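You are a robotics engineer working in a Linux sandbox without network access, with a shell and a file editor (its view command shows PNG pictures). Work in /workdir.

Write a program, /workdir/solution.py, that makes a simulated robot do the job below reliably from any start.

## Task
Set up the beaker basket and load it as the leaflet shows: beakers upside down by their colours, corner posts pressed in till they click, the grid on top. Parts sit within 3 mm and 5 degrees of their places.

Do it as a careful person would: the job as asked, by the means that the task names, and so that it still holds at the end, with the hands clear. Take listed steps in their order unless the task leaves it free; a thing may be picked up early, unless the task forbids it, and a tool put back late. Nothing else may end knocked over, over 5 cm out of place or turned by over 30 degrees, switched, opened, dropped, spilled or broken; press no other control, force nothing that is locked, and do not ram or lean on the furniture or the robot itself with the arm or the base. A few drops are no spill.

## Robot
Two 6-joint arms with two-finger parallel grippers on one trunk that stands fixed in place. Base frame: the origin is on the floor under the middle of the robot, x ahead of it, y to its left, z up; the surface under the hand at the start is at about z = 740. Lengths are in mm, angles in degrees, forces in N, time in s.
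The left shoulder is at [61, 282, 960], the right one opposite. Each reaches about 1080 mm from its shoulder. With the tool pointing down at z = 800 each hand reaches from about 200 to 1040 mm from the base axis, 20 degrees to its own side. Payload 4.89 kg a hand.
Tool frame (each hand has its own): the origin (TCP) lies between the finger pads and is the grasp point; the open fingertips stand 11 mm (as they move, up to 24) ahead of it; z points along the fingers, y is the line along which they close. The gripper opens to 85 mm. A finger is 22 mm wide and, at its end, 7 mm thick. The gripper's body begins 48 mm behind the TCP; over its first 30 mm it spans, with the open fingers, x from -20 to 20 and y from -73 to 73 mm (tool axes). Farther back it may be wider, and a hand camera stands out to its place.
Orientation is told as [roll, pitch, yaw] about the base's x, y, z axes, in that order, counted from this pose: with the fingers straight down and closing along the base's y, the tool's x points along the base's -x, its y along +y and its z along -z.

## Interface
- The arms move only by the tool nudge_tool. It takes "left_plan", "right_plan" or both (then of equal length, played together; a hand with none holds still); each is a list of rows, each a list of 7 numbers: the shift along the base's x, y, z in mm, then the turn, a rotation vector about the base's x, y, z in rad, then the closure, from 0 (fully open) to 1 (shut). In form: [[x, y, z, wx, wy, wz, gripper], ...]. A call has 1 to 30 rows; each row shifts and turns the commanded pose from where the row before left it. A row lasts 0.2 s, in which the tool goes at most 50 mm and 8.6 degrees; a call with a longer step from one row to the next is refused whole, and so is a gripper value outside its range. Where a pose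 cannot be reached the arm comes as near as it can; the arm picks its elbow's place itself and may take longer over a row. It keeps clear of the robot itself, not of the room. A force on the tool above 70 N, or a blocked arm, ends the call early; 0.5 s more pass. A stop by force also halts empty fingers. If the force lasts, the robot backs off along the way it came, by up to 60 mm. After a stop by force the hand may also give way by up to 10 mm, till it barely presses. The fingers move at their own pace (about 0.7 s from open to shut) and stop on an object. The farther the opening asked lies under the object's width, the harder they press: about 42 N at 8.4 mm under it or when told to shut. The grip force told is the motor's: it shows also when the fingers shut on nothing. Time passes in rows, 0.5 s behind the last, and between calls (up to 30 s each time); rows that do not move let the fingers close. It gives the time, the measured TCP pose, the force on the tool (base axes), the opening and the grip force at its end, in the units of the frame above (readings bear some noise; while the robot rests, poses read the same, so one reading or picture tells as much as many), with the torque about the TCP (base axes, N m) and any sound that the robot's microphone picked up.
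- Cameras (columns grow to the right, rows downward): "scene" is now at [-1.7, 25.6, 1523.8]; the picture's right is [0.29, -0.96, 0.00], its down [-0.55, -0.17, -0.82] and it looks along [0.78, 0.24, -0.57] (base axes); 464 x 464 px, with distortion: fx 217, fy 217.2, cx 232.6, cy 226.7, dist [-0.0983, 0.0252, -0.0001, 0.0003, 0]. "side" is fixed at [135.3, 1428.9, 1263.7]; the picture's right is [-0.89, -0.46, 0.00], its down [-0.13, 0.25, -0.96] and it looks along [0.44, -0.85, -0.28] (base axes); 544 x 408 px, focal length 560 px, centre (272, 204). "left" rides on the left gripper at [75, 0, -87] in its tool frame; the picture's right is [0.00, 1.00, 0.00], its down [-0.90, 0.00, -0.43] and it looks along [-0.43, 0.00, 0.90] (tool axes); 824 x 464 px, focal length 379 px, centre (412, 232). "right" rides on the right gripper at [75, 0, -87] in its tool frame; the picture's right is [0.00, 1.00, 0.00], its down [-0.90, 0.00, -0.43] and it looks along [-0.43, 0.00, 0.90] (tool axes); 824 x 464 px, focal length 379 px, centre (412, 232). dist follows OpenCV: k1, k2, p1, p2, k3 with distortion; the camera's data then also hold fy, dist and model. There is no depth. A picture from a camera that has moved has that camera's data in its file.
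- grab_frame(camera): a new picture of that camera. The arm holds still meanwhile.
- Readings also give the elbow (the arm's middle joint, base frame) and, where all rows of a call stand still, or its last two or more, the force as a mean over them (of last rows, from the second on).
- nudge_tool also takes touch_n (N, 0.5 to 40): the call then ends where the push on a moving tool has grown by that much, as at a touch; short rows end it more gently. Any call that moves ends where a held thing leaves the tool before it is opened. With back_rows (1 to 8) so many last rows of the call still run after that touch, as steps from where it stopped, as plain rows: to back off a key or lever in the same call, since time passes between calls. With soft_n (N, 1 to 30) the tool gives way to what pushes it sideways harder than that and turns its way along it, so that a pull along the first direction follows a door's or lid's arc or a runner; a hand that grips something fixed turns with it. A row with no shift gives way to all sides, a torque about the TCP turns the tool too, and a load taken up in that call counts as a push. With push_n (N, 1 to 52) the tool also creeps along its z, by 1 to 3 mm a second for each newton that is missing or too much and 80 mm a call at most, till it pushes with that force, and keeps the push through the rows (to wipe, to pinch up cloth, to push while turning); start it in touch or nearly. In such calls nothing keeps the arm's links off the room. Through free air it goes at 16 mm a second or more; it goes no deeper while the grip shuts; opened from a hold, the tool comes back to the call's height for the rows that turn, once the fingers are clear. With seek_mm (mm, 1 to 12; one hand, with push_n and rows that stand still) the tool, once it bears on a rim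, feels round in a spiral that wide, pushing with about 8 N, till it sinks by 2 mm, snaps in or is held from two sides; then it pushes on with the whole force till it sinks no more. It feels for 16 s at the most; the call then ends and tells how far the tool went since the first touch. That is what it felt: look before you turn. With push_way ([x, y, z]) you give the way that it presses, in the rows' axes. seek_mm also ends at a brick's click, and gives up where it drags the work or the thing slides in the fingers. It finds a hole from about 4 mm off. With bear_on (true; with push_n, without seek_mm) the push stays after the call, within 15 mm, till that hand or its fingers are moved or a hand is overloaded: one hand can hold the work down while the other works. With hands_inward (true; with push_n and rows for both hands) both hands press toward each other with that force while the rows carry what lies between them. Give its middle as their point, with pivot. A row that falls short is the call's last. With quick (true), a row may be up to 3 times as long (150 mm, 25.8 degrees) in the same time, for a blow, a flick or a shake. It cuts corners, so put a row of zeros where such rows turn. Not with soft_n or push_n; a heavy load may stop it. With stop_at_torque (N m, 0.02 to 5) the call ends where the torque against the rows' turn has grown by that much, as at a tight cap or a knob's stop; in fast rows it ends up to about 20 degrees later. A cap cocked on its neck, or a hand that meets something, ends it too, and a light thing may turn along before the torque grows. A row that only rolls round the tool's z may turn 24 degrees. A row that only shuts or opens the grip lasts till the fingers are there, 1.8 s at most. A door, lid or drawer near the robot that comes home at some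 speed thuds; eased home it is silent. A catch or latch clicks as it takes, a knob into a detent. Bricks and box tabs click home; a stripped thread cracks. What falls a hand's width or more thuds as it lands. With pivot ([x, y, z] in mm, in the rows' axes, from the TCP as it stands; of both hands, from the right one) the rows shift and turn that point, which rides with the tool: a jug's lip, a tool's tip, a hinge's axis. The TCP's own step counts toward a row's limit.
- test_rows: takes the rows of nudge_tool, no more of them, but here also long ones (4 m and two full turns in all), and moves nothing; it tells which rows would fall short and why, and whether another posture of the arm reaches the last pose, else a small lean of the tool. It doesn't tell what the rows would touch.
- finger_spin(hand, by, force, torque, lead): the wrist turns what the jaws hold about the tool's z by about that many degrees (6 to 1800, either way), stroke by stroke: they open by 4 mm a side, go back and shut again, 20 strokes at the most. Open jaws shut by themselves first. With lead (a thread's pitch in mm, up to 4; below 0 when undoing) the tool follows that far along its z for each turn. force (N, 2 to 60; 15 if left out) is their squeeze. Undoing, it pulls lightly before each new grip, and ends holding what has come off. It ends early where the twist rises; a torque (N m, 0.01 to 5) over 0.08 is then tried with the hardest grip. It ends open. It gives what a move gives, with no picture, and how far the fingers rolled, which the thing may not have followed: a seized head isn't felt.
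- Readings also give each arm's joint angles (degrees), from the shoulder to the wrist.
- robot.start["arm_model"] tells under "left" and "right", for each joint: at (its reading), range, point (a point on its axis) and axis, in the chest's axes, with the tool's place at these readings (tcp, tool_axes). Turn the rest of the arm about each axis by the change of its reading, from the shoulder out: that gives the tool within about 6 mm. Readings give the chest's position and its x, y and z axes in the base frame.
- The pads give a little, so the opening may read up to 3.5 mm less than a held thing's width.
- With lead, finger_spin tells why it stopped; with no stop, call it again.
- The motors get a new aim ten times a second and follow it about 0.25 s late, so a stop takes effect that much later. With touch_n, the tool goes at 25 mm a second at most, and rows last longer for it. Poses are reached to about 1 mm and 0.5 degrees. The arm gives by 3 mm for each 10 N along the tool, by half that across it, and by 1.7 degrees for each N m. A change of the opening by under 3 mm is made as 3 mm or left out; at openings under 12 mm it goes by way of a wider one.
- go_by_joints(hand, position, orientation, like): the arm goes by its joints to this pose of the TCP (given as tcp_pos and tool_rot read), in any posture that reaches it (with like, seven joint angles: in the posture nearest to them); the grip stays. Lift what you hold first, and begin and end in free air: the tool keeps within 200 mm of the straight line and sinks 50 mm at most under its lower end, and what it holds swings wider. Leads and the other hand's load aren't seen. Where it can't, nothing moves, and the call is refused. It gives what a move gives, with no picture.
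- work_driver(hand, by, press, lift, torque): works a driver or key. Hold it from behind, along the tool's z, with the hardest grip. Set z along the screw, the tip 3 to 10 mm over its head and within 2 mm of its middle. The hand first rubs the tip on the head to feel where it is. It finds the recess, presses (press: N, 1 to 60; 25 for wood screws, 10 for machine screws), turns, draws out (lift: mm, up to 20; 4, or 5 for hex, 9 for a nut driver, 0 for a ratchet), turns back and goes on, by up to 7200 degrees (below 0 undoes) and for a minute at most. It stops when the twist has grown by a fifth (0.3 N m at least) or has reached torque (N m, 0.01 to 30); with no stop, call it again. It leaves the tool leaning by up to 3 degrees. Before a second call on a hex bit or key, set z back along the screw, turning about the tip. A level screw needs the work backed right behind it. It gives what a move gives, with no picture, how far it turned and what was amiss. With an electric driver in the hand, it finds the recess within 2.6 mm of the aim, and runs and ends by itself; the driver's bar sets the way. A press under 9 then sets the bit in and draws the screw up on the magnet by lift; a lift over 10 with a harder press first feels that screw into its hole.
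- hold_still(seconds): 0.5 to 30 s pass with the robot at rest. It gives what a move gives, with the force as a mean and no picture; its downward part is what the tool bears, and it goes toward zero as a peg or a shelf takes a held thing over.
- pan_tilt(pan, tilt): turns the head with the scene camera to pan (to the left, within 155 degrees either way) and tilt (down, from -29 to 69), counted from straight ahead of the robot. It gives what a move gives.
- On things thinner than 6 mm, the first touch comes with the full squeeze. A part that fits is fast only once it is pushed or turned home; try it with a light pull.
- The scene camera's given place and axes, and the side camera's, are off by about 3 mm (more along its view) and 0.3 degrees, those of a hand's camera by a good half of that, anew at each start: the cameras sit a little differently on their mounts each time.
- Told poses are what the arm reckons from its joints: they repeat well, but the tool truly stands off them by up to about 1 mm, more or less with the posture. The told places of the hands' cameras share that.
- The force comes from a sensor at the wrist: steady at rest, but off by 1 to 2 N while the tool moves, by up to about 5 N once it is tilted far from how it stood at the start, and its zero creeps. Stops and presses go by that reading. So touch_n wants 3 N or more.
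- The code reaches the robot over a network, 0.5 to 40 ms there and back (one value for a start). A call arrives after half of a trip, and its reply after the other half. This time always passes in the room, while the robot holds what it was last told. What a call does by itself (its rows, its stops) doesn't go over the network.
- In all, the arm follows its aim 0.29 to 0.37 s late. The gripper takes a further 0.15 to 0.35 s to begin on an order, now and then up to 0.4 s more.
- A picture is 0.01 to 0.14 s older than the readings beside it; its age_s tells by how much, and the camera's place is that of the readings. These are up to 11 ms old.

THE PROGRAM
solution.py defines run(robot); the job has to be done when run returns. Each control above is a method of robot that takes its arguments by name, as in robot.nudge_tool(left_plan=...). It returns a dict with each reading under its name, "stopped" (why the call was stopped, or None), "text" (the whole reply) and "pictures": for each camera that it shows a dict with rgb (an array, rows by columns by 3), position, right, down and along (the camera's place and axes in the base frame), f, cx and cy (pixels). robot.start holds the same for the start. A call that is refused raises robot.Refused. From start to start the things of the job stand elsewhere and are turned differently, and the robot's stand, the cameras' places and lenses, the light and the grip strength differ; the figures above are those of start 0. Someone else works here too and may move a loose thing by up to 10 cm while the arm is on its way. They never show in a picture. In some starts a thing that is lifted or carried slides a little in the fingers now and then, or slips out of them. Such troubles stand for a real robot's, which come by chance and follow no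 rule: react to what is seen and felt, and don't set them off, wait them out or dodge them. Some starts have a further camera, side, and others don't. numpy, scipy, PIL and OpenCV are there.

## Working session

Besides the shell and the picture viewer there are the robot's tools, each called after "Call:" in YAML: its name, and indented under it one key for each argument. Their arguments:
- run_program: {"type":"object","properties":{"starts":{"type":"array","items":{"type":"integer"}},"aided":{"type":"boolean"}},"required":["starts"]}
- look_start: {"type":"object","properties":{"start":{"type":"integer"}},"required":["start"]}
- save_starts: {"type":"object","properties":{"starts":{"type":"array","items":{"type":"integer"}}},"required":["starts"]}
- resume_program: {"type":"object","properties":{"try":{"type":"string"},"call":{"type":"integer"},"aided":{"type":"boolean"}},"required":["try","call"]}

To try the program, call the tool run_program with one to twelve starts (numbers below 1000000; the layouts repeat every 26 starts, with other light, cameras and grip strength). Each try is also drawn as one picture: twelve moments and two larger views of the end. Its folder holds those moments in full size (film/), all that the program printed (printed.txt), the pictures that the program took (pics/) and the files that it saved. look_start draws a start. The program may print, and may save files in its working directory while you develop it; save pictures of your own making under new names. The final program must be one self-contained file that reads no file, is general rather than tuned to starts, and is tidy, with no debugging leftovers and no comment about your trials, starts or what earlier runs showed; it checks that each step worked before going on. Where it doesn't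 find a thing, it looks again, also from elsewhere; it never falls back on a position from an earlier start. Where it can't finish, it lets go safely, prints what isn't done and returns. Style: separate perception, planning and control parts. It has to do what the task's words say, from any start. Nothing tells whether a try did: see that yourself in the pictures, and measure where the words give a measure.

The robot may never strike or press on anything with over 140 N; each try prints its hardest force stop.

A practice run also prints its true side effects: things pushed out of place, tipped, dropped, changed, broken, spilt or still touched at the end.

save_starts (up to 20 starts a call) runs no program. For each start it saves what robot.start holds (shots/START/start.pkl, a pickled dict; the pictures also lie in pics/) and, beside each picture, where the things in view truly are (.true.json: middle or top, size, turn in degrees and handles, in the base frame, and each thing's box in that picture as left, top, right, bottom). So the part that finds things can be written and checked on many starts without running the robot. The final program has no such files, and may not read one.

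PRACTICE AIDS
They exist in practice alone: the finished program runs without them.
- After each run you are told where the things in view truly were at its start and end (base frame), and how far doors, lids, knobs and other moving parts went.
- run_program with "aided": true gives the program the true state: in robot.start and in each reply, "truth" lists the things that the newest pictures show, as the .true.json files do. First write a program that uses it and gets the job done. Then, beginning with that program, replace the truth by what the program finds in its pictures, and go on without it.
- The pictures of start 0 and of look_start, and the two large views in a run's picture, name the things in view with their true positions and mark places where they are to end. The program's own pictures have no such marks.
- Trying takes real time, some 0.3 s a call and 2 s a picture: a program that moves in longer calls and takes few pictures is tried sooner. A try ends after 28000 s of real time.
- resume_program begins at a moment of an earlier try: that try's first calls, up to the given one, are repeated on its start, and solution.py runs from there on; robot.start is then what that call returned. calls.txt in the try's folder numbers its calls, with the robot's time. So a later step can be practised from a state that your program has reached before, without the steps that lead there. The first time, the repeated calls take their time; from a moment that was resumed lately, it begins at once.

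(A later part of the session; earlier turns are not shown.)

```bash
cd /workdir; cat dev/src/35_find.py dev/src/50_control.py
```

```text
# ---- Finding things ----

LOOSE = np.array([8, 8, 6, 8, 8, 8.0])
LEVEL = np.array([8, 8, 0.3, 0.1, 0.1, 5.0])
IN_HAND = np.array([5, 0.3, 5, 0.2, 6, 0.2])        # in the tool's axes: a part slides along the pads
WIDE_TO_FINE = (9.0, 6.0, 4.0, 3.0, 2.0, 1.5)
USUAL_FIT = {"basket": 0.7, "board": 0.5, "divider": 0.7, "beaker": 0.9, "post": 0.72, "grid": 0.7}
OVERHANGS = {POST: POST_END, SHORT_DIVIDER: -5.0}   # how far beyond the table's edge these are looked for
PLAUSIBLE, SURE, BEYOND_DOUBT = 0.5, 0.72, 0.85     # qualities, as shares of the usual fit


def rated(kind, pose, views):
    support = edge_share(kind, pose, views, sharp=kind.edges is not None)
    return Thing(kind, pose, support * colour_share(kind, pose, views) / USUAL_FIT[kind.form])


def end_for_end(pose):
    """A post's pose with its two ends swapped."""
    return pose @ pose_of((0, 0, POST_FOOT + POST_SHOULDER), turn(X, 180))


def slots_down(kind, pose, views):
    """A divider's pose, turned over if the views show its row of slots on the side of its top edge."""
    def roughness(z):
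        line = lattice(np.arange(-62, 62, 1.5), (0,), (z,))
        total = 0.0
        for view in views:
            pixels = view.project(apply(pose, line))[0][None]
            rgb, seen = sample(view.rgb, pixels)[0].astype(float), sample(view.open_to(kind.colour), pixels)[0]
            total += np.abs(rgb[3:] - rgb[:-3]).sum(1) @ (seen[3:] * seen[:-3])
        return total

    if roughness(15) >= roughness(DIVIDER_HEIGHT - 15):
        return pose
    return pose @ pose_of(Z * DIVIDER_HEIGHT, turn(X, 180))


def examine(world, kind, pose, views, ignore=()):
    """Fits a thing of that kind near the pose and rates how well the views bear it out."""
    views = [world.unhidden(view, kind, pose, ignore) for view in views if view.sees(apply(pose, kind.filled))]
    if kind.form in ("basket", "board"):
        pose = fit(kind, pose, views, LEVEL, WIDE_TO_FINE)
        if kind.edges is not None:
            pose = fit(kind, pose, views, LEVEL, (2.2, 1.6, 1.2), sharp=True)
        return rated(kind, levelled(pose), views)
    resting, level = world.settled(kind, pose, 3.0, 6.0)
    if level:
        pose = fit(kind, resting, views, LEVEL, WIDE_TO_FINE[:-1])
    best = rated(kind, fit(kind, pose, views, LOOSE, WIDE_TO_FINE[level:]), views)
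    if level and mismatch(kind, pose, best.pose)[0] > 3:
        flat = rated(kind, pose, views)
        best = flat if flat.quality > best.quality - 0.12 else best
    if kind is POST:
        turned = rated(kind, fit(kind, end_for_end(best.pose), views, LOOSE / 4, WIDE_TO_FINE[3:]), views)
        best = max(best, turned, key=quality_of)
    if kind.form == "divider" and angle_between(best.pose[:3, 2], Z) > 20:
        best.pose = slots_down(kind, best.pose, views)
    return replace(best, pose=world.settled(kind, best.pose, 2.0, 3.0)[0])


def quality_of(thing):
    return thing.quality


def overlap(first, second):
    """Whether two things would have to lie in the same place."""
    leeway = 8.0 if first.kind is second.kind and not first.kind.round else 1.0
    return bool(np.mean(first.distance_to(apply(second.pose, second.kind.filled)) < leeway) > 0.3)


def detect(world, kind, views, area, count, fallen=False):
    """Up to count new things of a kind within an area, the surest first.

    Unless they may have fallen, they are taken to rest on the table or a board.
    """
    def is_vacant(points):
        taken = [other.distance_to(points) < 4 for other in world.of_kind(kind)]
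        return world.is_open_table(points) & ~np.any(taken, axis=0)

    def without(*clutter):
        return [world.uncluttered(view, clutter, OVERHANGS[kind]) for view in views] if kind in OVERHANGS else views

    support, plain = TABLE_Z if kind.form in ("basket", "board") else TABLE_Z + 5, without(LEAFLET, BASKET)
    found = examine_new(world, kind, scan(kind, plain, area, support, 2 * count + 8, world.is_open_table), plain)
    if fallen:
        whole = without(LEAFLET)
        tilted = examine_new(world, kind, scan_any_way_up(kind, whole, area, 8, is_vacant), whole)
        found += [thing for thing in tilted if world.bears(thing) or thing.quality >= BEYOND_DOUBT]
    things = []
    for thing in sorted(found, key=world.credit, reverse=True):
        is_double = any(overlap(other, thing) for other in things)
        if world.credit(thing) >= PLAUSIBLE and is_new(world, thing) and not is_double:
            things.append(thing)
    return things[:count]


def is_new(world, thing):
    return not any(overlap(other, thing) for other in world.things
                   if other.kind.form != "board" or thing.kind.form == "board")


def examine_new(world, kind, guesses, views):
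    return [examine(world, kind, pose, views) for _, pose in guesses if is_new(world, Thing(kind, pose))]


def identify_boards(world):
    """Tells the boards apart by what stands on them; their clips lie under the dividers or toward the robot."""
    marks = world.loose((LONG_DIVIDER, GRID))
    boards = sorted(world.boards, key=lambda board: sum(distance(board.pose, mark.pose) for mark in marks))
    for board in boards:
        dividers = [thing for thing in world.loose((LONG_DIVIDER, SHORT_DIVIDER))
                    if board.distance_to(thing.middle[None])[0] < 35]
        offsets = [apply(inverse(board.pose), thing.middle)[1] for thing in dividers]
        if max(offsets, key=abs) > 0 if offsets else board.pose[0, 1] < 0:
            board.pose = board.pose @ pose_of(rotation=turn(Z, 180))
        bears_marks = board is boards[0] and any(distance(board.pose, mark.pose) < 220 for mark in marks)
        board.kind = GRID_BOARD if bears_marks else BEAKER_BOARD


def find_table(views, cell=5.0):
    """The table top's extents about the work area."""
    xs, ys = (np.arange(low - 100, high + 150, cell) for low, high in WORK_AREA)
    plane = np.stack(np.meshgrid(xs, ys, [TABLE_Z], indexing="ij"), -1)[:, :, 0]
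    top = np.max([sample((view.shows("beige") + view.shows("teal")) * view.clear, view.project(plane)[0])
                  for view in views], axis=0)
    top = cv2.morphologyEx((cv2.blur(top, (3, 3)) > 0.5).astype(np.uint8), cv2.MORPH_OPEN, np.ones((5, 5), np.uint8))
    labels = cv2.connectedComponents(top)[1]
    top = labels == 1 + np.argmax(np.bincount(labels.ravel(), minlength=2)[1:])
    rows, columns = np.flatnonzero(top.sum(1) * cell > 200), np.flatnonzero(top.sum(0) * cell > 150)
    if not len(rows) or not len(columns):
        return WORK_AREA
    return (xs[rows[0]], xs[rows[-1]]), (ys[columns[0]], ys[columns[-1]])


def area_around(point, reach):
    return (point[0] - reach, point[0] + reach), (point[1] - reach, point[1] + reach)


def is_within(area, point):
    return all(low <= value <= high for (low, high), value in zip(area, point))


def levelled(pose, z=TABLE_Z):
    return pose_of((*pose[:2, 3], z), turn(Z, heading(pose[:3, 0])))


def calibrate(camera, views, basket_pose, basket_known):
    """Finds the camera's mounting error from views of the basket; returns the basket's pose, or None."""
    matches = []
    for view in views:
        pose = fit(BASKET, basket_pose, [view], np.array([8, 8, 4, 0.5, 0.5, 3]), (8.0, 5.0, 3.0, 2.0))
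        pose = fit(BASKET, pose, [view], np.array([3, 3, 3, 0.5, 0.5, 1]), (2.2, 1.6, 1.2), sharp=True)
        if edge_share(BASKET, pose, [view], sharp=True) > 0.5:
            matches.append(match_edges(BASKET, pose, view, 2.0, sharp=True))
    if len(matches) < (1 if basket_known else 3):
        return None
    basket_slack = np.array([0.02, 0.02, 0.02, 1e-4, 1e-4, 1e-4] if basket_known else [10, 10, 0.15, 3e-4, 3e-4, 0.1])
    camera_slack = np.array([1.0, 1.0, 1.0, 0.001, 0.001, 0.001])

    def unpack(state):
        return displaced(np.eye(4), state[:6] * camera_slack), displaced(basket_pose, state[6:] * basket_slack)

    def errors(state):
        correction, pose = unpack(state)
        return np.concatenate([m.errors(pose, m.view.told @ correction) for m in matches] + [state])

    solution = least_squares(errors, np.zeros(12), loss="soft_l1", f_scale=0.5)
    if np.median(np.abs(solution.fun)) > 0.55:
        return None
    camera.correction, pose = unpack(solution.x)
    return pose


def registered(view, basket_pose):
    """The view with its camera adjusted so that it shows the basket exactly at that pose."""
    view = copy.copy(view)
    view.camera = copy.copy(view.camera)
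    calibrate(view.camera, [view], basket_pose, basket_known=True)
    return view


def examine_level(world, thing, views, slack=LEVEL):
    """Like examine, for a known thing that has kept its height and tilt."""
    views = [world.unhidden(view, thing.kind, thing.pose, [thing]) for view in views]
    return rated(thing.kind, fit(thing.kind, thing.pose, views, slack, WIDE_TO_FINE[1:]), views)


def in_sight(world, thing, view):
    """The share of a thing that a view shows."""
    return world.unhidden(view, thing.kind, thing.pose, [thing]).sees(apply(thing.pose, thing.kind.filled))


def is_still_there(world, thing, view):
    """Whether a view from just above a thing bears out its pose."""
    if in_sight(world, thing, view) < 0.15:
        return True
    seen = examine_level(world, thing, [view], LEVEL / 3)
    return seen.quality >= PLAUSIBLE and mismatch(thing.kind, thing.pose, seen.pose)[0] < 3.5


def misplaced(world, part, views):
    """What is seen of a part that should sit in the basket at its pose; None if it sits right."""
    seen = max(examine_level(world, part, views), examine(world, part.kind, part.pose, views, [part]),
               key=lambda thing: thing.quality - 0.22 * (angle_between(thing.pose[:3, 2], Z) > 0.5
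                                                         or abs(thing.middle[2] - part.middle[2]) > 1.5))
    apart, turned = mismatch(part.kind, part.pose, seen.pose)
    leeway = 2.3 if part.kind.form == "beaker" else 3.0
    return seen if apart > leeway or turned > 3.5 or seen.quality < 0.7 * PLAUSIBLE else None


def measure_hold(kind, tool, hold, view):
    """A carried part's pose in the tool's frame: as it was, unless the view shows that it has slid."""
    before = tool @ hold
    after = fit(kind, before, [view], IN_HAND, (14.0,) + WIDE_TO_FINE, axes=tool[:3, :3])
    old, new = (apply(pose, kind.filled) for pose in (before, after))
    if np.abs(new - old).max() < 1.2 or np.abs(view.project(new)[0] - view.project(old)[0]).max() < 2.0:
        return hold
    borne_out = rated(kind, after, [view]).quality > max(0.3, rated(kind, before, [view]).quality - 0.03)
    return inverse(tool) @ after if borne_out else hold


def examine_held(kind, tool, hold, views):
    """Like examine, for a part that is held by its edges, where it can tip as well as slide."""
    slack = np.array([2, 1, 4, 8, 6, 0.5])
    return rated(kind, fit(kind, tool @ hold, views, slack, WIDE_TO_FINE, axes=tool[:3, :3]), views)


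def find_leaflet(views):
    found = scan(LEAFLET, views, ((900.0, 1300.0), WORK_AREA[1]), TABLE_Z, 1)
    return Thing(LEAFLET, found[0][1], found[0][0]) if found and found[0][0] > 0.4 else None


def read_leaflet(leaflet, view):
    """The colour that the leaflet's view from above gives to each cell, or None if it is unclear."""
    spot = np.vstack([circle(radius, 0, 8) for radius in (2, 4.5)])
    spots = np.array([PLAN_VIEW_MIDDLE + np.array([*cell, 0]) * PLAN_VIEW_SCALE + spot for cell in CELLS])
    tint = (view.shows("red") - view.shows("blue")) * view.clear
    readings = [sample(tint, view.project(apply(leaflet.pose, spots + shift))[0]).mean(1)
                for shift in lattice(range(-10, 11, 2), range(-10, 11, 2), (0,))]
    clearest = max(readings, key=lambda reading: np.abs(reading).min())
    if np.abs(clearest).min() < 0.12:
        return None
    return ["red" if value > 0 else "blue" for value in clearest]


# ======================================================================================
# Control
# ======================================================================================

MAX_ROWS = 30
ARM_GIVE = 0.4                                      # mm for each newton along the tool


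class Trouble(Exception):
    """A step did not go as planned."""


class Hand:
    """Moves one arm and keeps track of the pose that it has been told to take."""

    def __init__(self, robot, side, readings):
        self.robot, self.side, self.readings = robot, side, readings
        self.camera = Camera()
        self.aim = self.tool
        self.opening = FULL_OPENING
        self.sounds = []

    def reading(self, name):
        return self.readings[f"{self.side}_{name}"]

    @property
    def tool(self):
        rotation = Rotation.from_euler("xyz", self.reading("tool_rot"), degrees=True).as_matrix()
        return pose_of(self.reading("tcp_pos"), rotation @ TOOL_DOWN)

    @property
    def width(self):
        return float(self.reading("grip_width"))

    def balls(self):
        return robot_balls(self.side, self.tool, np.delete(self.reading("joint angles"), 2), self.width)

    def send(self, poses, **options):
        """Sends one row for each pose; returns why the arm stopped early, or None."""
        closure = float(np.clip(1 - self.opening / FULL_OPENING, 0, 1))
        for first in range(0, len(poses), MAX_ROWS):
            batch = [self.aim] + poses[first:first + MAX_ROWS]
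            rows = [[*map(float, step_between(a, b)), closure] for a, b in zip(batch, batch[1:])]
            try:
                reply = self.robot.nudge_tool(**{self.side + "_plan": rows}, **options)
            except self.robot.Refused as refusal:
                raise Trouble(f"a move was refused: {refusal}") from refusal
            self.readings.update(reply)
            self.sounds.append(str(reply.get("heard")))
            if reply["stopped"]:
                self.aim = self.tool if "measured" in reply["stopped"] else self.nearest_on(batch)
                if "left the tool" in reply["stopped"]:
                    raise Trouble("the part slipped out of the fingers")
                return reply["stopped"]
            self.aim = batch[-1]
        return None

    def nearest_on(self, poses):
        """Where on a path the tool was stopped."""
        tool = self.tool
        fine = [displaced(a, step_between(a, b) * share) for a, b in zip(poses, poses[1:])
                for share in np.linspace(0, 1, 3 + int(distance(a, b) / 0.2 + turn_between(a, b) / 0.1))]
        nearest = min(fine, key=lambda pose: distance(pose, tool) + 2 * turn_between(pose, tool))
        return nearest if distance(nearest, tool) < 4 and turn_between(nearest, tool) < 2 else tool

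    def paced(self, path, pace):
        """Row ends along a path, at most pace mm (and a like turn) apart."""
        path = [self.aim] + list(path)
        lengths = [max(distance(a, b), 5.6 * turn_between(a, b), 1e-6) for a, b in zip(path, path[1:])]
        ends = np.concatenate([[0], np.cumsum(lengths)])
        rows = []
        for station in np.linspace(0, ends[-1], int(np.ceil(ends[-1] / pace)) + 1)[1:]:
            index = min(int(np.searchsorted(ends, station)) - 1, len(lengths) - 1)
            share = (station - ends[index]) / lengths[index]
            rows.append(displaced(path[index], step_between(path[index], path[index + 1]) * share))
        return rows

    def follow(self, path, pace=42.0):
        """Moves through free air and comes to rest."""
        stopped = self.send(self.paced(path, pace) + [path[-1]] * 2)
        if stopped:
            raise Trouble(stopped)
        error = step_between(self.aim, self.tool)
        if np.linalg.norm(error[:3]) > 5 or np.linalg.norm(error[3:]) > 0.04:
            self.aim = self.tool
            raise Trouble(f"the {self.side} hand fell short of its aim")
        self.aim = displaced(self.aim, 0.3 * error)

    def feel(self, goal, force, pace):
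        """Moves in a straight line until the push has grown by force; tells whether it did."""
        return self.send(self.paced([goal], pace), touch_n=force) is not None

    def press(self, force):
        """Bears straight down with that force and eases off again; let_go has to follow."""
        self.send([self.aim] * 4, push_n=force, push_way=[0, 0, -1])
        self.send([shifted(self.aim, Z * ARM_GIVE * force)] * 3)

    def let_go(self, opening):
        self.set_opening(opening)
        self.aim = self.tool

    def heard_click(self):
        return any(word in sound for sound in self.sounds for word in ("snap", "click"))

    def set_opening(self, opening):
        self.opening = max(0.0, opening)
        self.send([self.aim] * 3)

    def look(self, other):
        picture = self.robot.grab_frame(camera=self.side)["pictures"][self.side]
        return View(picture, self.camera, [(hand.tool, hand.width) for hand in (self, other)], other.balls())
```

```bash
cd /workdir; cat dev/src/40_planning.py
```

```text
# ======================================================================================
# Planning
# ======================================================================================

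LEAST_GAP = 2.5
TRAVEL_GAP = 12.0
ARM_GAP = 55.0
HANDOVER_OPENING, WITHDRAWAL = 36, 80.0
CAMERA_IN_TOOL = np.array([75.0, 0.0, -87.0])
SIGHT_IN_TOOL = unit([-0.33, 0.0, 0.94])            # the middle of the view that the fingers leave free
PARKED = {"left": pose_of((470, 520, 1050), TOOL_DOWN), "right": pose_of((470, -480, 1050), TOOL_DOWN)}


@dataclass(eq=False)
class Grasp:
    hold: np.ndarray
    width: float                 # of the part between the fingers
    opening: float               # before gripping and after letting go
    squeeze: float               # how far under the width the fingers are sent
    cost: float
    bearing: float = 0.0         # at a thin edge the fingertips feel for what it lies on, and need less of a gap

    def fits(self, opening):
        """Whether the shut fingers' opening tells of the part between them."""
        return max(self.width - 5, 1.5) < opening < self.width + min(4, 0.2 * self.width + 0.3)


def make_grasp(tip_middle, lean, width, opening, cost, squeeze=9.0, up=Z, across=Y):
    """A grasp that comes from up and closes along across, with the fingertips' middle at that point of the part."""
    rotation = np.column_stack([np.cross(across, up), across, up]) @ tool_rotation(0, lean)
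    tool = pose_of(np.asarray(tip_middle) - rotation[:, 2] * fingertip(width), rotation)
    return Grasp(inverse(tool), width, opening, squeeze, cost)


def tip_reaching(x, z, lowest, lean):
    """Where the fingertips' middle is if the fingers run through (x, z) and reach down to lowest."""
    sine, cosine = np.sin(np.radians(lean)), np.cos(np.radians(lean))
    beyond = (z - lowest - 11 * abs(sine)) / cosine
    return np.array([x + beyond * sine, 0, z - beyond * cosine])


def side_grasp(lean, along, depth, width, cost):
    """A grasp on a lying post: the fingertips' lowest corner passes its axis by depth, at that place along it."""
    sign, across = np.sign(lean), turn(Y, -lean) @ X
    tip_middle = np.array([sign * depth, 0, along]) - 11 * sign * across * (1 if abs(lean) <= 90 else -1)
    return make_grasp(tip_middle, lean, width, round(width + 12), cost)


@lru_cache(maxsize=None)
def grasps_for(kind):
    """The grasps with which a part can be put into the basket."""
    steep = (0, 12, -12, 24, -24)
    if kind.form == "divider":
        places = (0,) if kind is LONG_DIVIDER else (-22, 22)
        return [make_grasp(tip_reaching(x, 48, 37, lean), lean, 4, 24, abs(lean) / 6) for x in places for lean in steep]
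    if kind.form == "grid":
        return [make_grasp(tip_reaching(0, 19, 9, lean), lean, 12, 34, abs(lean) / 6) for lean in steep + (36, -36)]
    if kind.form == "beaker":
        return [make_grasp(tip_reaching(0, 72, 60, lean), lean, 46, 64, (lean / 22) ** 2, squeeze=7.0)
                for lean in steep + (34, -34, 45, -45, 56, -56, 68, -68)]
    return ([make_grasp(tip_reaching(0, 7, -8, lean), lean, 18, 34, abs(lean) / 12) for lean in steep]
            + [side_grasp(sign * lean, lean / 8, 7.4, 18, 1 + abs(lean - 45) / 30)
               for lean, sign in itertools.product((36, 45, 54, 63), (1, -1))])


@lru_cache(maxsize=None)
def spare_grasps(kind):
    """Further grasps, only good for taking up a part that lies awkwardly, so that it can be gripped anew."""
    signs = (1, -1)
    if kind.form == "grid":
        return []
    if kind.form == "divider":
        return divider_end_grasps(kind) + divider_edge_grasps(kind)
    if kind.form == "beaker":
        by_mouth = [make_grasp((4 * sign, 0, 24), 130 * sign, 56, 76, 6, squeeze=6.0) for sign in signs]
        return by_mouth + [make_grasp((12 * sign, 0, 45), 90 * sign, 52, 72, 3, squeeze=6.0) for sign in signs]
    ways = [(lean, along, depth, 18, 2 + abs(along - lean / 8) / 8 + (7.4 - depth) / 2) for depth in (7.4, 3.5)
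            for lean, along in ((45, 13), (63, 17), (90, -9), (90, 1), (90, 11), (90, 21), (90, 30), (130, -13))]
    ways += [(90, -21, 6, 9.5, 5), (90, 42, 6, 7.5, 5)]
    by_ends = [make_grasp((5.3, aside, 0), 0, 2 * POST_END, 82, 6 + abs(aside) / 3, 5.0, up=-X, across=sign * Z)
               for aside in (0, 6, -6) for sign in signs]
    return by_ends + [side_grasp(sign * lean, *rest) for lean, *rest in ways for sign in signs]


def divider_end_grasps(kind):
    half = kind.solids[0][2][0]
    return [make_grasp(kind.middle + end * (half - 20), 0, 4, 24, 3, up=end) for end in (X, -X)]


def divider_edge_grasps(kind):
    """Grasps on a divider that has fallen over: across its two long edges, or by the faces at one of them."""
    grasps, farthest = [], kind.solids[0][2][0] - 13
    for x in np.linspace(-farthest, farthest, 9):
        for roll, sign, (beyond, bearing) in itertools.product((0, 12, -12, 25, -25), (1, -1), ((6, 0), (-1.5, 3))):
            up, across = turn(X, roll) @ Y, turn(X, roll) @ Z
            depth, width = np.abs([up, across]) @ (0, 4, DIVIDER_HEIGHT)
            tip_middle = (x, 0, DIVIDER_HEIGHT / 2) - up * (depth / 2 + beyond)
            cost = abs(x) / 30 + abs(roll) / 6 + bearing
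            grasp = make_grasp(tip_middle, 0, width, round(width) + 12, cost, up=up, across=sign * across)
            grasps.append(replace(grasp, bearing=bearing))
        grasps += [make_grasp((x, 0, z), lean, 4, 24, abs(x) / 60, up=up)
                   for z, up in ((DIVIDER_HEIGHT - 14, Z), (14, -Z)) for lean in (0, 25, -25, 45, -45)]
    return grasps


FINGERTIP_TOUCHES = [make_grasp(turn(Y, -lean) @ X * 11 * (lean > 0), lean, 0, 0, lean / 8) for lean in (0, 15, 30, 45)]
PRESS_GRASPS = [make_grasp(tip_reaching(0, POST_SHOULDER + 4, POST_SHOULDER + 3.5, lean), lean, 7.5, 24, abs(lean))
                for lean in (0, 8, -8, 16, -16)]


def equivalent_poses(kind, pose):
    """The poses that differ from this one only by the part's symmetry."""
    if not kind.round:
        return [pose, pose @ pose_of(rotation=turn(Z, 180))]
    base = turn(Z, heading(pose[:3, 2])) @ turn(Y, angle_between(pose[:3, 2], Z))
    return [pose_of(pose[:3, 3], base @ turn(Z, spin)) for spin in range(0, 360, 12)]


def robot_balls(side, tool, joints, opening):
    return np.vstack([carried(hand_balls(round(opening)), tool), arm_balls(side, joints)])


def backed_off(tool, length):
    """The tool moved as steeply upward as it can without the pads leaving their planes."""
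    return shifted(tool, unit(Z - tool[:3, 1] * tool[2, 1]) * length)


def withdrawn(tool, length):
    return shifted(tool, -tool[:3, 2] * length)


def sightings(yaw, lean, reach):
    """Viewing options for Planner.vantage near a wished one."""
    return [(abs(more_yaw) / 20 + more_lean / 11 + (factor - 1) * 9, yaw + more_yaw, lean + more_lean, reach * factor)
            for more_yaw, more_lean, factor in itertools.product(
                (0, 20, -20, 45, -45, 75, -75), (0, 10, 20, 30, 42), (1.0, 1.25, 1.6))]


def sightings_along(side, target, direction):
    """Viewing options for Planner.vantage that look from the side, best along a level direction."""
    offset = heading(target - shoulder_of(side)) - heading(direction)
    return [(7 * (1 - abs(np.cos(np.radians(offset + yaw)))) + abs(yaw) / 100 + abs(lean - 32) / 15 + reach / 70,
             yaw, lean, reach)
            for yaw, lean, reach in itertools.product(range(-90, 91, 15), (15, 32, 45), (250, 320, 400, 500))]


def posture_cost(joints):
    return abs(joints[5]) / 110 + max(0, 32 - joints[2]) / 12 + max(0, abs(joints[4] - 90) - 40) / 10


@dataclass(eq=False)
class Stance:
    """A tool pose that holds a part where it stands or is to stand, and how far to lift from there."""
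    tool: np.ndarray
    lift: float
    opening: float
    cost: float


@dataclass(eq=False)
class Transfer:
    thing: Thing
    side: str
    grasp: Grasp
    pick: Stance
    place: Stance
    seat: object                 # None if the part is only brought elsewhere, to be taken anew
    cost: float
    onward: object = None        # the other hand's transfer, if that takes the part over in the air


@dataclass(eq=False)
class Drag:
    """A fingertip on top of a part that cannot be gripped where it lies, and how far to draw it."""
    thing: Thing
    side: str
    touch: Stance
    shift: np.ndarray
    cost: float


@dataclass(eq=False)
class Seat:
    """Where a part belongs, in the basket's frame."""
    kind: Kind
    pose: np.ndarray
    part: Thing = None
    clicked: bool = False

    @property
    def done(self):
        return self.part is not None and (self.clicked or self.kind is not POST)


class Planner:
    def __init__(self, world):
        self.world = world

    def gap(self, side, tool, joints, opening, ignore=(), load=None):
        """The least gap between the arm, with the balls of a load in its tool's frame, and the things."""
        balls = [robot_balls(side, tool, joints, opening)]
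        if load is not None:
            balls.append(carried(load, tool))
        return self.world.clearance(np.vstack(balls), ignore)

    def travel_height(self, ignore):
        """The height at which a carried part clears the things that stand about."""
        tops = [apply(thing.pose, part_balls(thing.kind)[:, :3])[:, 2].max() for thing in self.world.things
                if thing.kind is not LEAFLET and thing not in ignore]
        return max(tops + [TABLE_Z + BOARD_HEIGHT + BEAKER_HEIGHT]) + TRAVEL_GAP + 4

    def stance(self, side, kind, pose, grasp, ignore, lift, near=None):
        """The best way for that hand to hold the part at this pose with this grasp, or None."""
        options = []
        for variant in equivalent_poses(kind, pose):
            tool = variant @ inverse(grasp.hold)
            if tool[2, 2] > -0.33:
                continue
            joints = solve_joints(side, tool)
            raised = None if joints is None else solve_joints(side, shifted(tool, Z * lift))
            if raised is not None:
                cost = (posture_cost(joints) + posture_cost(raised)) / 2 + 5 * abs(tool[2, 1])
                options.append((cost + (0 if near is None else turn_between(tool, near) / 10), tool, joints))
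        best = None
        for cost, tool, joints in sorted(options, key=lambda option: option[0]):
            if best is not None and cost >= best.cost:
                break
            shut = self.gap(side, tool, joints, grasp.width, ignore) + grasp.bearing
            for opening, penalty in ((grasp.opening, 0.0), (round((grasp.opening + grasp.width) / 2), 2.0)):
                if shut < LEAST_GAP or (best is not None and cost + penalty >= best.cost):
                    break
                down, *above = (carried(hand_balls(opening), backed_off(tool, up)) for up in (0, 20, 45))
                gap = min(shut, self.world.clearance(down, ignore) + grasp.bearing,
                          self.world.clearance(np.vstack(above), ignore))
                total = cost + penalty + 0.7 * max(0, 9 - gap)
                if gap >= LEAST_GAP and (best is None or total < best.cost):
                    best = Stance(tool, lift, opening, total)
        return best

    def stances(self, kind, pose, ignore, among=None):
        """The best stance for each hand and grasp that has one."""
        lift = max(45.0, self.travel_height(ignore) - apply(pose, part_balls(kind)[:, :3])[:, 2].min())
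        keys = itertools.product(SIDES, grasps_for(kind)) if among is None else among
        found = {(side, grasp): self.stance(side, kind, pose, grasp, ignore, lift) for side, grasp in keys}
        return {key: stance for key, stance in found.items() if stance is not None}

    def next_move(self, things, seats):
        """The easiest move of one of the things to one of the seats, else to a place on the way there."""
        things = [thing for thing in things if self.world.is_over_basket(thing.middle)] or things
        picks = {thing: self.stances(thing.kind, thing.pose, [thing]) for thing in things}
        places = {}
        for seat in seats:
            goal = Thing(seat.kind, self.world.basket.pose @ seat.pose)
            in_the_way = [thing for thing in things if np.linalg.norm(thing.middle - goal.middle) < 25]
            places[seat] = self.stances(seat.kind, goal.pose, things if len(things) == 1 else in_the_way)
        direct = [Transfer(thing, *key, pick, places[seat][key], seat, key[1].cost + pick.cost + places[seat][key].cost)
                  for thing, seat in itertools.product(things, seats) if thing.kind is seat.kind
                  for key, pick in picks[thing].items() if key in places[seat]]
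        if direct:
            hardness = {seat: min([key[1].cost + stance.cost for key, stance in places[seat].items()], default=0)
                        for seat in seats}
            return min(direct, key=lambda move: move.cost - 1.2 * hardness[move.seat])
        indirect = (self.indirect_move(thing, picks[thing], places) for thing in things)
        return next(filter(None, itertools.chain(indirect, map(self.drag, things))), None)

    def spare_stances(self, thing, pose):
        return self.stances(thing.kind, pose, [thing], itertools.product(SIDES, spare_grasps(thing.kind)))

    def indirect_move(self, thing, picks, places):
        """A move that changes the grip on a thing; places holds the stances at each seat."""
        picks = picks | self.spare_stances(thing, thing.pose)
        places = {seat: stances for seat, stances in places.items() if stances and seat.kind is thing.kind}
        if not picks or not places:
            return None
        if thing.kind.form == "divider":
            return self.handover(thing, picks, *next(iter(places.items())))
        return self.relay(thing, picks, {key: stance for stances in places.values() for key, stance in stances.items()})

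    def slides(self, thing):
        """The shifts by which a lying thing can be drawn without meeting another. Round things only go lengthwise."""
        kind = thing.kind
        if kind.round and abs(thing.pose[2, 2]) < 0.35:
            yaws = heading(thing.pose[:3, 2]) + np.array([0, 180])
        elif kind.form == "divider" and abs(thing.pose[2, 1]) > 0.6:
            yaws = heading(thing.pose[:3, 0]) + np.arange(0, 360, 30)
        else:
            return []
        balls = carried(part_balls(kind), shifted(thing.pose, Z * 1.5))
        allowed = min(self.world.clearance(balls, [thing]), 2.0) - 1.0
        shifts = []
        for yaw in yaws:
            for length in range(10, 101, 10):
                shift = turn(Z, yaw) @ X * length
                if (self.world.clearance(carried(balls, pose_of(shift)), [thing]) < allowed
                        or self.world.inset(thing.middle[None] + shift)[0] < 45):
                    break
                if length % 20 == 0:
                    shifts.append(shift)
        return shifts

    def drag(self, thing):
        """A way to draw a lying thing with a fingertip to where there is room to grip it, or None."""
        def is_free(side, tool):
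            joints = solve_joints(side, tool)
            return joints is not None and self.gap(side, tool, joints, 0, [thing]) >= LEAST_GAP

        column = thing.middle + Z * np.arange(40, 0, -0.5)[:, None]
        top = column[np.argmax(thing.distance_to(column) < 0.5)]
        touches = self.stances(POST, pose_of(top), [thing], itertools.product(SIDES, FINGERTIP_TOUCHES))
        drags = []
        for shift in self.slides(thing):
            there = shifted(thing.pose, shift)
            takes = len(self.stances(thing.kind, there, [thing]) | self.spare_stances(thing, there))
            for (side, grasp), touch in touches.items():
                if takes and all(is_free(side, shifted(touch.tool, shift * share)) for share in (0.25, 0.5, 0.75, 1)):
                    cost = grasp.cost + touch.cost + np.linalg.norm(shift) / 30 - 3 * np.log(takes)
                    drags.append(Drag(thing, side, touch, shift, cost))
        return min(drags, key=lambda move: move.cost, default=None)

    def handover(self, thing, picks, seat, places):
        """A move in which a divider gets to its seat by passing from hand to hand, once or twice."""
        takes = [Transfer(thing, *key, stance, None, None, key[1].cost + stance.cost) for key, stance in picks.items()]
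        puts = [Transfer(thing, *key, None, stance, seat, key[1].cost + stance.cost) for key, stance in places.items()]
        between = (self.passing([Transfer(thing, side, grasp, None, None, None, 0.0)], puts)
                   for side in SIDES for grasp in divider_end_grasps(thing.kind))
        return self.passing(takes, puts) or self.passing(takes, filter(None, between))

    def passing(self, takes, puts):
        """The easiest of the first transfers that one of the second can carry on from, joined to that; or None."""
        options = []
        for take, put in itertools.product(takes, puts):
            for hold in equivalent_poses(take.thing.kind, take.grasp.hold) if take.side != put.side else ():
                relative = hold @ inverse(put.grasp.hold)
                gap = ball_gap(hand_balls(take.grasp.opening), carried(hand_balls(HANDOVER_OPENING), relative))
                if gap > TRAVEL_GAP:
                    options.append((take.cost + put.cost + max(0, 35 - gap) / 5, take, put, relative))
        for _, take, put, relative in sorted(options, key=lambda option: option[0])[:60]:
            tool = self.meeting(take.side, relative, carried(part_balls(take.thing.kind), take.grasp.hold))
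            if tool is not None:
                onward = replace(put, pick=Stance(tool @ relative, 0.0, HANDOVER_OPENING, 0.0))
                return replace(take, place=Stance(tool, 0.0, take.grasp.opening, 0.0), onward=onward)
        return None

    def meeting(self, side, relative, load):
        """A pose for a hand with a load at which the other hand can take up that pose relative to it, or None."""
        up, toward = -unit(Z + relative[:3, 2]), unit(Z - relative[:3, 2]) * (1 if side == "right" else -1)
        facing = np.array([np.cross(toward, up), toward, up])
        best = None
        for middle, yaw, lean in itertools.product(lattice((660, 760), (-130, 0, 130, 260), (930, 1010)),
                                                   (0, 25, -25), (0, 25)):
            rotation = turn(Z, yaw) @ turn(Y, -lean) @ facing
            tool = pose_of(middle - rotation @ relative[:3, 3] / 2, rotation)
            hands = (side, tool), (OTHER[side], tool @ relative)
            joints = [solve_joints(hand, withdrawn(pose, back)) for back in (0, WITHDRAWAL) for hand, pose in hands]
            if any(angles is None for angles in joints):
                continue
            cost = sum(map(posture_cost, joints))
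            if best is None or cost < best[0]:
                gaps = (self.gap(*hands[0], joints[0], FULL_OPENING, load=load),
                        self.gap(*hands[1], joints[1], FULL_OPENING),
                        ball_gap(arm_balls(side, joints[0]), arm_balls(OTHER[side], joints[1])) - ARM_GAP)
                best = (cost, tool) if min(gaps) > 2 * TRAVEL_GAP else best
        return None if best is None else best[1]

    def free_places(self, thing, margin):
        """Points on the table or a board with room for the thing, the handiest first."""
        (near, far), (right, left) = self.world.table
        points = lattice(np.arange(near, min(far, 950), 22), np.arange(right, left, 22), (TABLE_Z,))
        room = (30 if thing.kind.form == "beaker" and thing.pose[2, 2] > 0.5 else thing.kind.radius) + margin
        free = self.world.inset(points) > room + 20
        for other in self.world.things:
            solids = other.kind.solids
            if other.kind.form == "board":
                inset = np.min(solids[0][2][:2] - np.abs(apply(inverse(other.pose), points)[:, :2]), axis=1)
                free &= np.abs(inset) > room - margin / 2
                points[inset > 0, 2] += BOARD_HEIGHT
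                solids = solids[1:]
            if other is not thing:
                local = apply(inverse(other.pose), points * (1, 1, 0) + Z * (TABLE_Z + 16))
                free &= np.min([solid_distance(solid, local) for solid in solids], axis=0) > room
        points = points[free]
        stretch = np.max([np.linalg.norm(points - shoulder_of(side), axis=1) for side in SIDES], axis=0)
        return points[np.argsort(np.maximum(stretch, 870) + 0.15 * np.linalg.norm(points - thing.middle, axis=1))]

    def relay(self, thing, picks, finals):
        """A move to a free place from which one of the final stances' grasps can take the thing."""
        kind = thing.kind
        rests = [(turn(Z, yaw) @ rest, height) for rest, height, yaws in kind.rests[:1 + (kind.form == "beaker")]
                 for yaw in (yaws if len(yaws) == 1 else range(0, 360, 30))]
        moves, tried = [], []
        for place in itertools.chain(*(self.free_places(thing, margin) for margin in (24, 8))):
            if any(np.linalg.norm(place - other) < 35 for other in tried):
                continue
            tried.append(place)
            for rotation, height in rests:
                pose = pose_of(place + Z * height, rotation)
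                pose = shifted(pose, (place - apply(pose, kind.middle)) * (1, 1, 0))
                onward = self.stances(kind, pose, [thing], finals)
                if onward:
                    later = min(key[1].cost + stance.cost + finals[key].cost for key, stance in onward.items())
                    later += 10 * (kind.form == "beaker" and rotation[2, 2] < 0.5)
                    moves += [Transfer(thing, *key, picks[key], stance, None,
                                       key[1].cost + picks[key].cost + stance.cost + later)
                              for key, stance in self.stances(kind, pose, [thing], picks).items()]
            if (moves and len(tried) >= 5) or len(tried) >= 40:
                break
        return min(moves, key=lambda move: move.cost, default=None)

    def vantage(self, side, target, options, ignore=(), other_arm=None):
        """The best tool pose from which the camera sees the target, or None.

        Each option is (cost, yaw away from the arm's own direction, lean, distance).
        """
        outward = heading(target - shoulder_of(side))
        best = None
        for cost, yaw, lean, reach in sorted(options):
            if best is not None and cost >= best[0]:
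                break
            rotation = tool_rotation(outward + yaw, lean)
            tool = pose_of(target - rotation @ (CAMERA_IN_TOOL + SIGHT_IN_TOOL * reach), rotation)
            joints = solve_joints(side, tool)
            if joints is None or self.gap(side, tool, joints, FULL_OPENING) < 2 * TRAVEL_GAP:
                continue
            sight = np.c_[np.linspace(target, apply(tool, CAMERA_IN_TOOL), 30), np.zeros(30)]
            cost += 6 * (self.world.clearance(sight[2:], ignore) < 4)
            if other_arm is not None:
                if ball_gap(robot_balls(side, tool, joints, FULL_OPENING), other_arm) < ARM_GAP:
                    continue
                cost += 6 * (ball_gap(sight[5:], other_arm) < 10)
            if best is None or cost < best[0]:
                best = (cost, tool)
        return None if best is None else best[1]

    def route(self, side, start, goal, opening, load, other_arm):
        """Closely spaced tool poses from start to goal that keep clear of things and the other arm, or None."""
        def gap_at(tool, joints):
            apart = ball_gap(robot_balls(side, tool, joints, opening), other_arm)
            return min(self.gap(side, tool, joints, opening, load=load), apart - 15)

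        def swept(stops):
            angles = [solve_joints(side, stop, 6.0) for stop in stops]
            if any(joints is None for joints in angles):
                return None
            path = []
            for first, second, a, b in zip(stops, stops[1:], angles, angles[1:]):
                count = 1 + int(max(distance(first, second) / 12, np.abs(b - a).max() / 3))
                for joints in np.linspace(a, b, count + 1)[1:]:
                    tool = arm_chain(side, joints)[0]
                    allowed = min(TRAVEL_GAP, *(gap - 1.5 + distance(tool, end) / 8 for end, gap in ends))
                    if gap_at(tool, joints) < allowed:
                        return None
                    path.append(tool)
            return path

        def drawn_in(tool, up, back):
            return shifted(tool, Z * up + unit((shoulder_of(side) - tool[:3, 3]) * (1, 1, 0)) * back)

        if solve_joints(side, start, 6.0) is None or solve_joints(side, goal, 6.0) is None:
            return None
        ends = [(end, gap_at(end, solve_joints(side, end, 6.0))) for end in (start, goal)]
        detours = [[]] + [[drawn_in(end, up, back) for end in (start, goal)] for up, back in
                          ((25, 0), (30, 30), (60, 0), (70, 60), (110, 0), (130, 120), (60, 200), (200, 250))]
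        return next((path for via in detours if (path := swept([start, *via, goal])) is not None), None)
```

```bash
cd /workdir; sed -n 1,260p dev/src/60_job.py
```

```text
# ======================================================================================
# The job
# ======================================================================================

PART_COUNTS = {LONG_DIVIDER: 1, GRID: 1, BEAKERS["red"]: 4, BEAKERS["blue"]: 2, SHORT_DIVIDER: 2, POST: 4}
SURVEYS = {"right": [(620, -380, 0), (620, -120, 0), (800, -50, 18), (800, -300, 18)],
           "left": [(620, 560, 0), (620, 290, 0), (620, 20, 0), (790, 130, 22), (790, 480, 22)]}
CALIBRATION_VIEWS = {"left": [(-105, 10, 260), (-50, 0, 280), (0, 25, 300), (0, 0, 230), (50, 0, 280), (105, 10, 260)],
                     "right": [(-40, 10, 300), (0, 25, 420), (40, 10, 300)]}
ALL_ROUND_VIEWS = [(-70, 5, 320), (0, 20, 340), (0, -10, 340), (70, 5, 320)]
SURVEY_YAWS = (0, 35, -35)
PRE_GRASP = 42.0
ENGAGED = {"divider": RIM - FLOOR, "beaker": RIM - FLOOR, "post": 16.0, "grid": 17.0}    # how deep parts go in
PRESS_FORCES = (20, 35, 50, 52)
DRAG_FORCE = 5.0
MAX_TROUBLES, MAX_MOVES = 8, 90
SETBACKS = (Trouble, ArithmeticError, LookupError, ValueError, cv2.error)    # also pictures that defy evaluation


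@dataclass(eq=False)
class Load:
    """A part in a hand; the thing's pose still tells where it was taken from."""
    side: str
    thing: Thing
    grasp: Grasp


class Job:
    def __init__(self, robot):
        readings = dict(robot.start)
        self.hands = {side: Hand(robot, side, readings) for side in SIDES}
        self.world = World()
        self.planner = Planner(self.world)
        self.steps = []              # the leaflet's steps, each a list of seats
        self.load = None
        self.busy_at = None          # where a part was last handled
        self.survey_yaws = itertools.cycle(SURVEY_YAWS)
        self.moves = 0

    # ---- Getting about and looking ----

    def load_balls(self, side):
        if self.load is None or self.load.side != side:
            return None
        return carried(part_balls(self.load.thing.kind), self.load.grasp.hold)

    def occupied_by(self, side):
        """Balls that cover an arm and what it carries."""
        hand, load = self.hands[side], self.load_balls(side)
        return hand.balls() if load is None else np.vstack([hand.balls(), carried(load, hand.tool)])

    def travel(self, side, goal, opening=None):
        hand, load = self.hands[side], self.load_balls(side)
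        widest = max(hand.width, opening or 0)
        path = self.planner.route(side, hand.aim, goal, widest, load, self.occupied_by(OTHER[side]))
        if path is None:
            raise Trouble(f"no clear way for the {side} hand")
        if opening is not None:
            hand.opening = opening
        hand.follow(path, 42.0 if load is None else 30.0)

    def park(self, side):
        if distance(self.hands[side].aim, PARKED[side]) > 10:
            self.travel(side, PARKED[side])

    def go(self, side, goal, opening=None):
        self.park(OTHER[side])
        self.travel(side, goal, opening)

    def look(self, side):
        return self.hands[side].look(self.hands[OTHER[side]])

    def look_at(self, side, target, angles, ignore=()):
        """Views of a point, one for each (yaw, lean, distance) from which it can be seen."""
        views = []
        for angle in angles:
            tool = self.planner.vantage(side, target, sightings(*angle), ignore)
            if tool is not None:
                self.go(side, tool, FULL_OPENING)
                views.append(self.look(side))
        return views

    def overview(self):
        """Each hand's views of the whole work area, from other angles each time."""
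        views, yaw = {side: [] for side in SURVEYS}, next(self.survey_yaws)
        for side, stations in SURVEYS.items():
            for x, y, lean in stations:
                tool = pose_of((x, y, 1040 - lean), tool_rotation(yaw, lean))
                if solve_joints(side, tool) is not None:
                    self.go(side, tool, FULL_OPENING)
                    views[side].append(self.look(side))
        return views

    # ---- Keeping track of things ----

    def take_stock(self, first):
        """Finds the basket, reads the leaflet, calibrates the cameras and finds the parts."""
        world = self.world
        world.things = []
        views = self.overview()
        for side in SIDES:
            balance_colours(self.hands[side].camera, views[side])
        everything = views["left"] + views["right"]
        world.table = find_table(everything)
        world.things = detect(world, BASKET, views["left"] if first else everything, WORK_AREA, 1)
        if not world.things:
            raise Trouble("the basket was not found")
        colours = self.study_leaflet()
        self.calibrate_cameras()
        world.things += detect(world, BARE_BOARD, everything, WORK_AREA, 2)
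        self.refresh(everything, WORK_AREA)
        identify_boards(world)
        self.steps = [[Seat(LONG_DIVIDER, pose_of((0, 0, FLOOR)))],
                      [Seat(SHORT_DIVIDER, pose_of((x, 0, FLOOR), turn(Z, 90))) for x in CROSS_SLOTS],
                      [Seat(BEAKERS[colour], pose_of((*cell, FLOOR))) for cell, colour in zip(CELLS, colours)],
                      [Seat(POST, pose_of((*socket, RIM - POST_FOOT))) for socket in SOCKETS],
                      [Seat(GRID, pose_of((0, 0, RIM - POST_FOOT + POST_SHOULDER)))]]

    def study_leaflet(self):
        """Finds the leaflet and returns the colour that it gives to each cell."""
        for aside, angle in ((0, (0, 35, 420)), (150, (20, 35, 460)), (-150, (-10, 35, 460))):
            views = self.look_at("left", self.world.basket.middle + (230, aside, 70), [angle])
            leaflet = find_leaflet(views) if views else None
            colours = leaflet and read_leaflet(leaflet, views[0])
            if colours:
                self.world.things.append(leaflet)
                return colours
        raise Trouble("the leaflet could not be read")

    def calibrate_cameras(self):
        basket = self.world.basket
        for side in SIDES:
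            views = self.look_at(side, apply(basket.pose, (0, 0, RIM)), CALIBRATION_VIEWS[side], [basket])
            pose = calibrate(self.hands[side].camera, views, basket.pose, basket_known=side != SIDES[0])
            if pose is None:
                raise Trouble("the views of the basket do not agree")
            basket.pose = levelled(pose)

    def refresh(self, views, area):
        """Brings the loose parts within an area up to date with new views."""
        world = self.world
        for thing in world.loose(PART_COUNTS):
            if is_within(area, thing.middle) and sum(in_sight(world, thing, view) > 0.6 for view in views) >= 2:
                seen = examine(world, thing.kind, thing.pose, views, [thing])
                is_double = any(overlap(other, seen) for other in world.of_kind(thing.kind) if other is not thing)
                thing.pose, thing.quality = seen.pose, 0.0 if is_double else seen.quality
                if thing.quality < SURE:
                    world.things.remove(thing)
                    anew = detect(world, thing.kind, views, area_around(thing.middle, 60), 1, fallen=True)
                    best = max([thing] + anew, key=quality_of)
                    thing.pose, thing.quality = best.pose, best.quality
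                    (world.things if best.quality >= PLAUSIBLE else world.doubted).append(thing)
        for kind in PART_COUNTS:
            if self.lacking(kind):
                world.things += detect(world, kind, views, area, self.lacking(kind), fallen=area != WORK_AREA)

    def lacking(self, kind):
        return PART_COUNTS[kind] - len(self.world.of_kind(kind))

    def look_around(self, point):
        point = np.array([*point[:2], TABLE_Z + 20])
        views = self.look_at(nearer_side(point), point, ALL_ROUND_VIEWS, self.world.things)
        self.refresh(views, area_around(point, 170))

    def searches(self, kinds):
        """Looks for parts of these kinds in ever more ways, pausing before the first look and after each."""
        yield
        for thing in self.world.loose(kinds):
            if self.locate(nearer_side(thing.middle), thing) and thing.quality < BEYOND_DOUBT:
                self.world.doubt(thing)
            yield
        places = sorted(self.world.boards, key=lambda board: board.kind is GRID_BOARD) + [self.world.basket]
        for place in [None] + places + [None]:
            if not any(self.lacking(kind) for kind in kinds):
                return
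            if place is None:
                self.refresh(sum(self.overview().values(), []), WORK_AREA)
            else:
                self.look_around(place.middle)
            yield

    def locate(self, side, thing):
        """Looks closely at a thing and its neighbours; tells whether it is surely there."""
        reach = 190 + 0.7 * thing.kind.radius
        close = [(-50, 5, reach), (50, 5, reach)]
        wider = [(75, 0, reach + 70), (0, 20, reach + 70), (-75, 0, reach + 70)]
        for angles in (close, wider):
            middle, thing.quality = thing.middle, 0.0
            self.refresh(self.look_at(side, middle, angles, [thing]), area_around(middle, 130))
            if thing not in self.world.things:
                return False
            if thing.quality >= SURE:
                return True
        return thing.quality >= PLAUSIBLE

    def track_basket(self, views):
        """Updates the basket's pose; tells whether the views show it."""
        world, basket = self.world, self.world.basket
        seen = examine(world, BASKET, basket.pose, views, [basket])
        if seen.quality < SURE:
            seen = max([seen] + detect(World(), BASKET, views, area_around(basket.middle, 130), 1), key=quality_of)
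        if seen.quality >= PLAUSIBLE:
            world.move_basket(seen.pose)
        basket.quality = seen.quality
        return seen.quality >= PLAUSIBLE

    def inspect(self, seats):
        """Looks at the basket from several sides and reopens those of the seats whose parts do not sit right."""
        world = self.world
        views = self.look_at("left", world.basket.middle, [(-70, 0, 300), (0, 10, 300), (70, 0, 300)], world.things)
        if not self.track_basket(views):
            raise Trouble("the basket cannot be made out")
        for seat in seats:
            seen = seat.part and not seat.clicked and misplaced(world, seat.part, views)
            if seen:
                world.things.remove(seat.part)
                world.things += [seen] * (seen.quality >= PLAUSIBLE)
                seat.part = None

    # ---- Moving parts ----

    def reach_for(self, side, thing, grasp, stance):
        """Grips a thing; tells whether it was still there when the hand arrived."""
        hand, above = self.hands[side], backed_off(stance.tool, PRE_GRASP)
        clear = shifted(above, Z * (stance.lift - PRE_GRASP))
        self.busy_at = thing.middle
        self.go(side, clear, stance.opening)
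        hand.follow([above])
        if not is_still_there(self.world, thing, self.look(side)):
            hand.follow([clear])
            return False
        touched = hand.feel(backed_off(stance.tool, -2.3 * grasp.bearing), 6, 4)
        if touched and hand.tool[2, 3] > stance.tool[2, 3] + 3:
            raise Trouble(f"the fingers met something on their way to the {thing.kind.name}")
        if touched and grasp.bearing:
            hand.follow([backed_off(hand.tool, fingertip(grasp.width) - fingertip(stance.opening))])
        hand.set_opening(grasp.width - grasp.squeeze)
        return True

    def lift(self, height):
        hand = self.hands[self.load.side]
        top = shifted(hand.aim, Z * height)
        hand.follow([shifted(hand.aim, Z * 20)], 10)
        hand.follow([top], 30)

    def watch(self):
        """Views of the carried part from its own hand and, from the side, from the other hand."""
        load = self.load
        hand, other = self.hands[load.side], OTHER[load.side]
        target = apply(hand.tool @ load.grasp.hold, load.thing.kind.middle) - Z * 25
        occupied = self.occupied_by(load.side)
        swept = np.vstack([occupied - (0, 0, drop, 0) for drop in (0, 50, 100)])
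        tool = self.planner.vantage(other, target, sightings_along(other, target, hand.tool[:3, 1]), other_arm=swept)
        views = []
        if tool is not None:
            self.travel(other, tool, FULL_OPENING)
            views.append(self.look(other))
        return [self.look(load.side)] + views

    def line_up(self, move):
```

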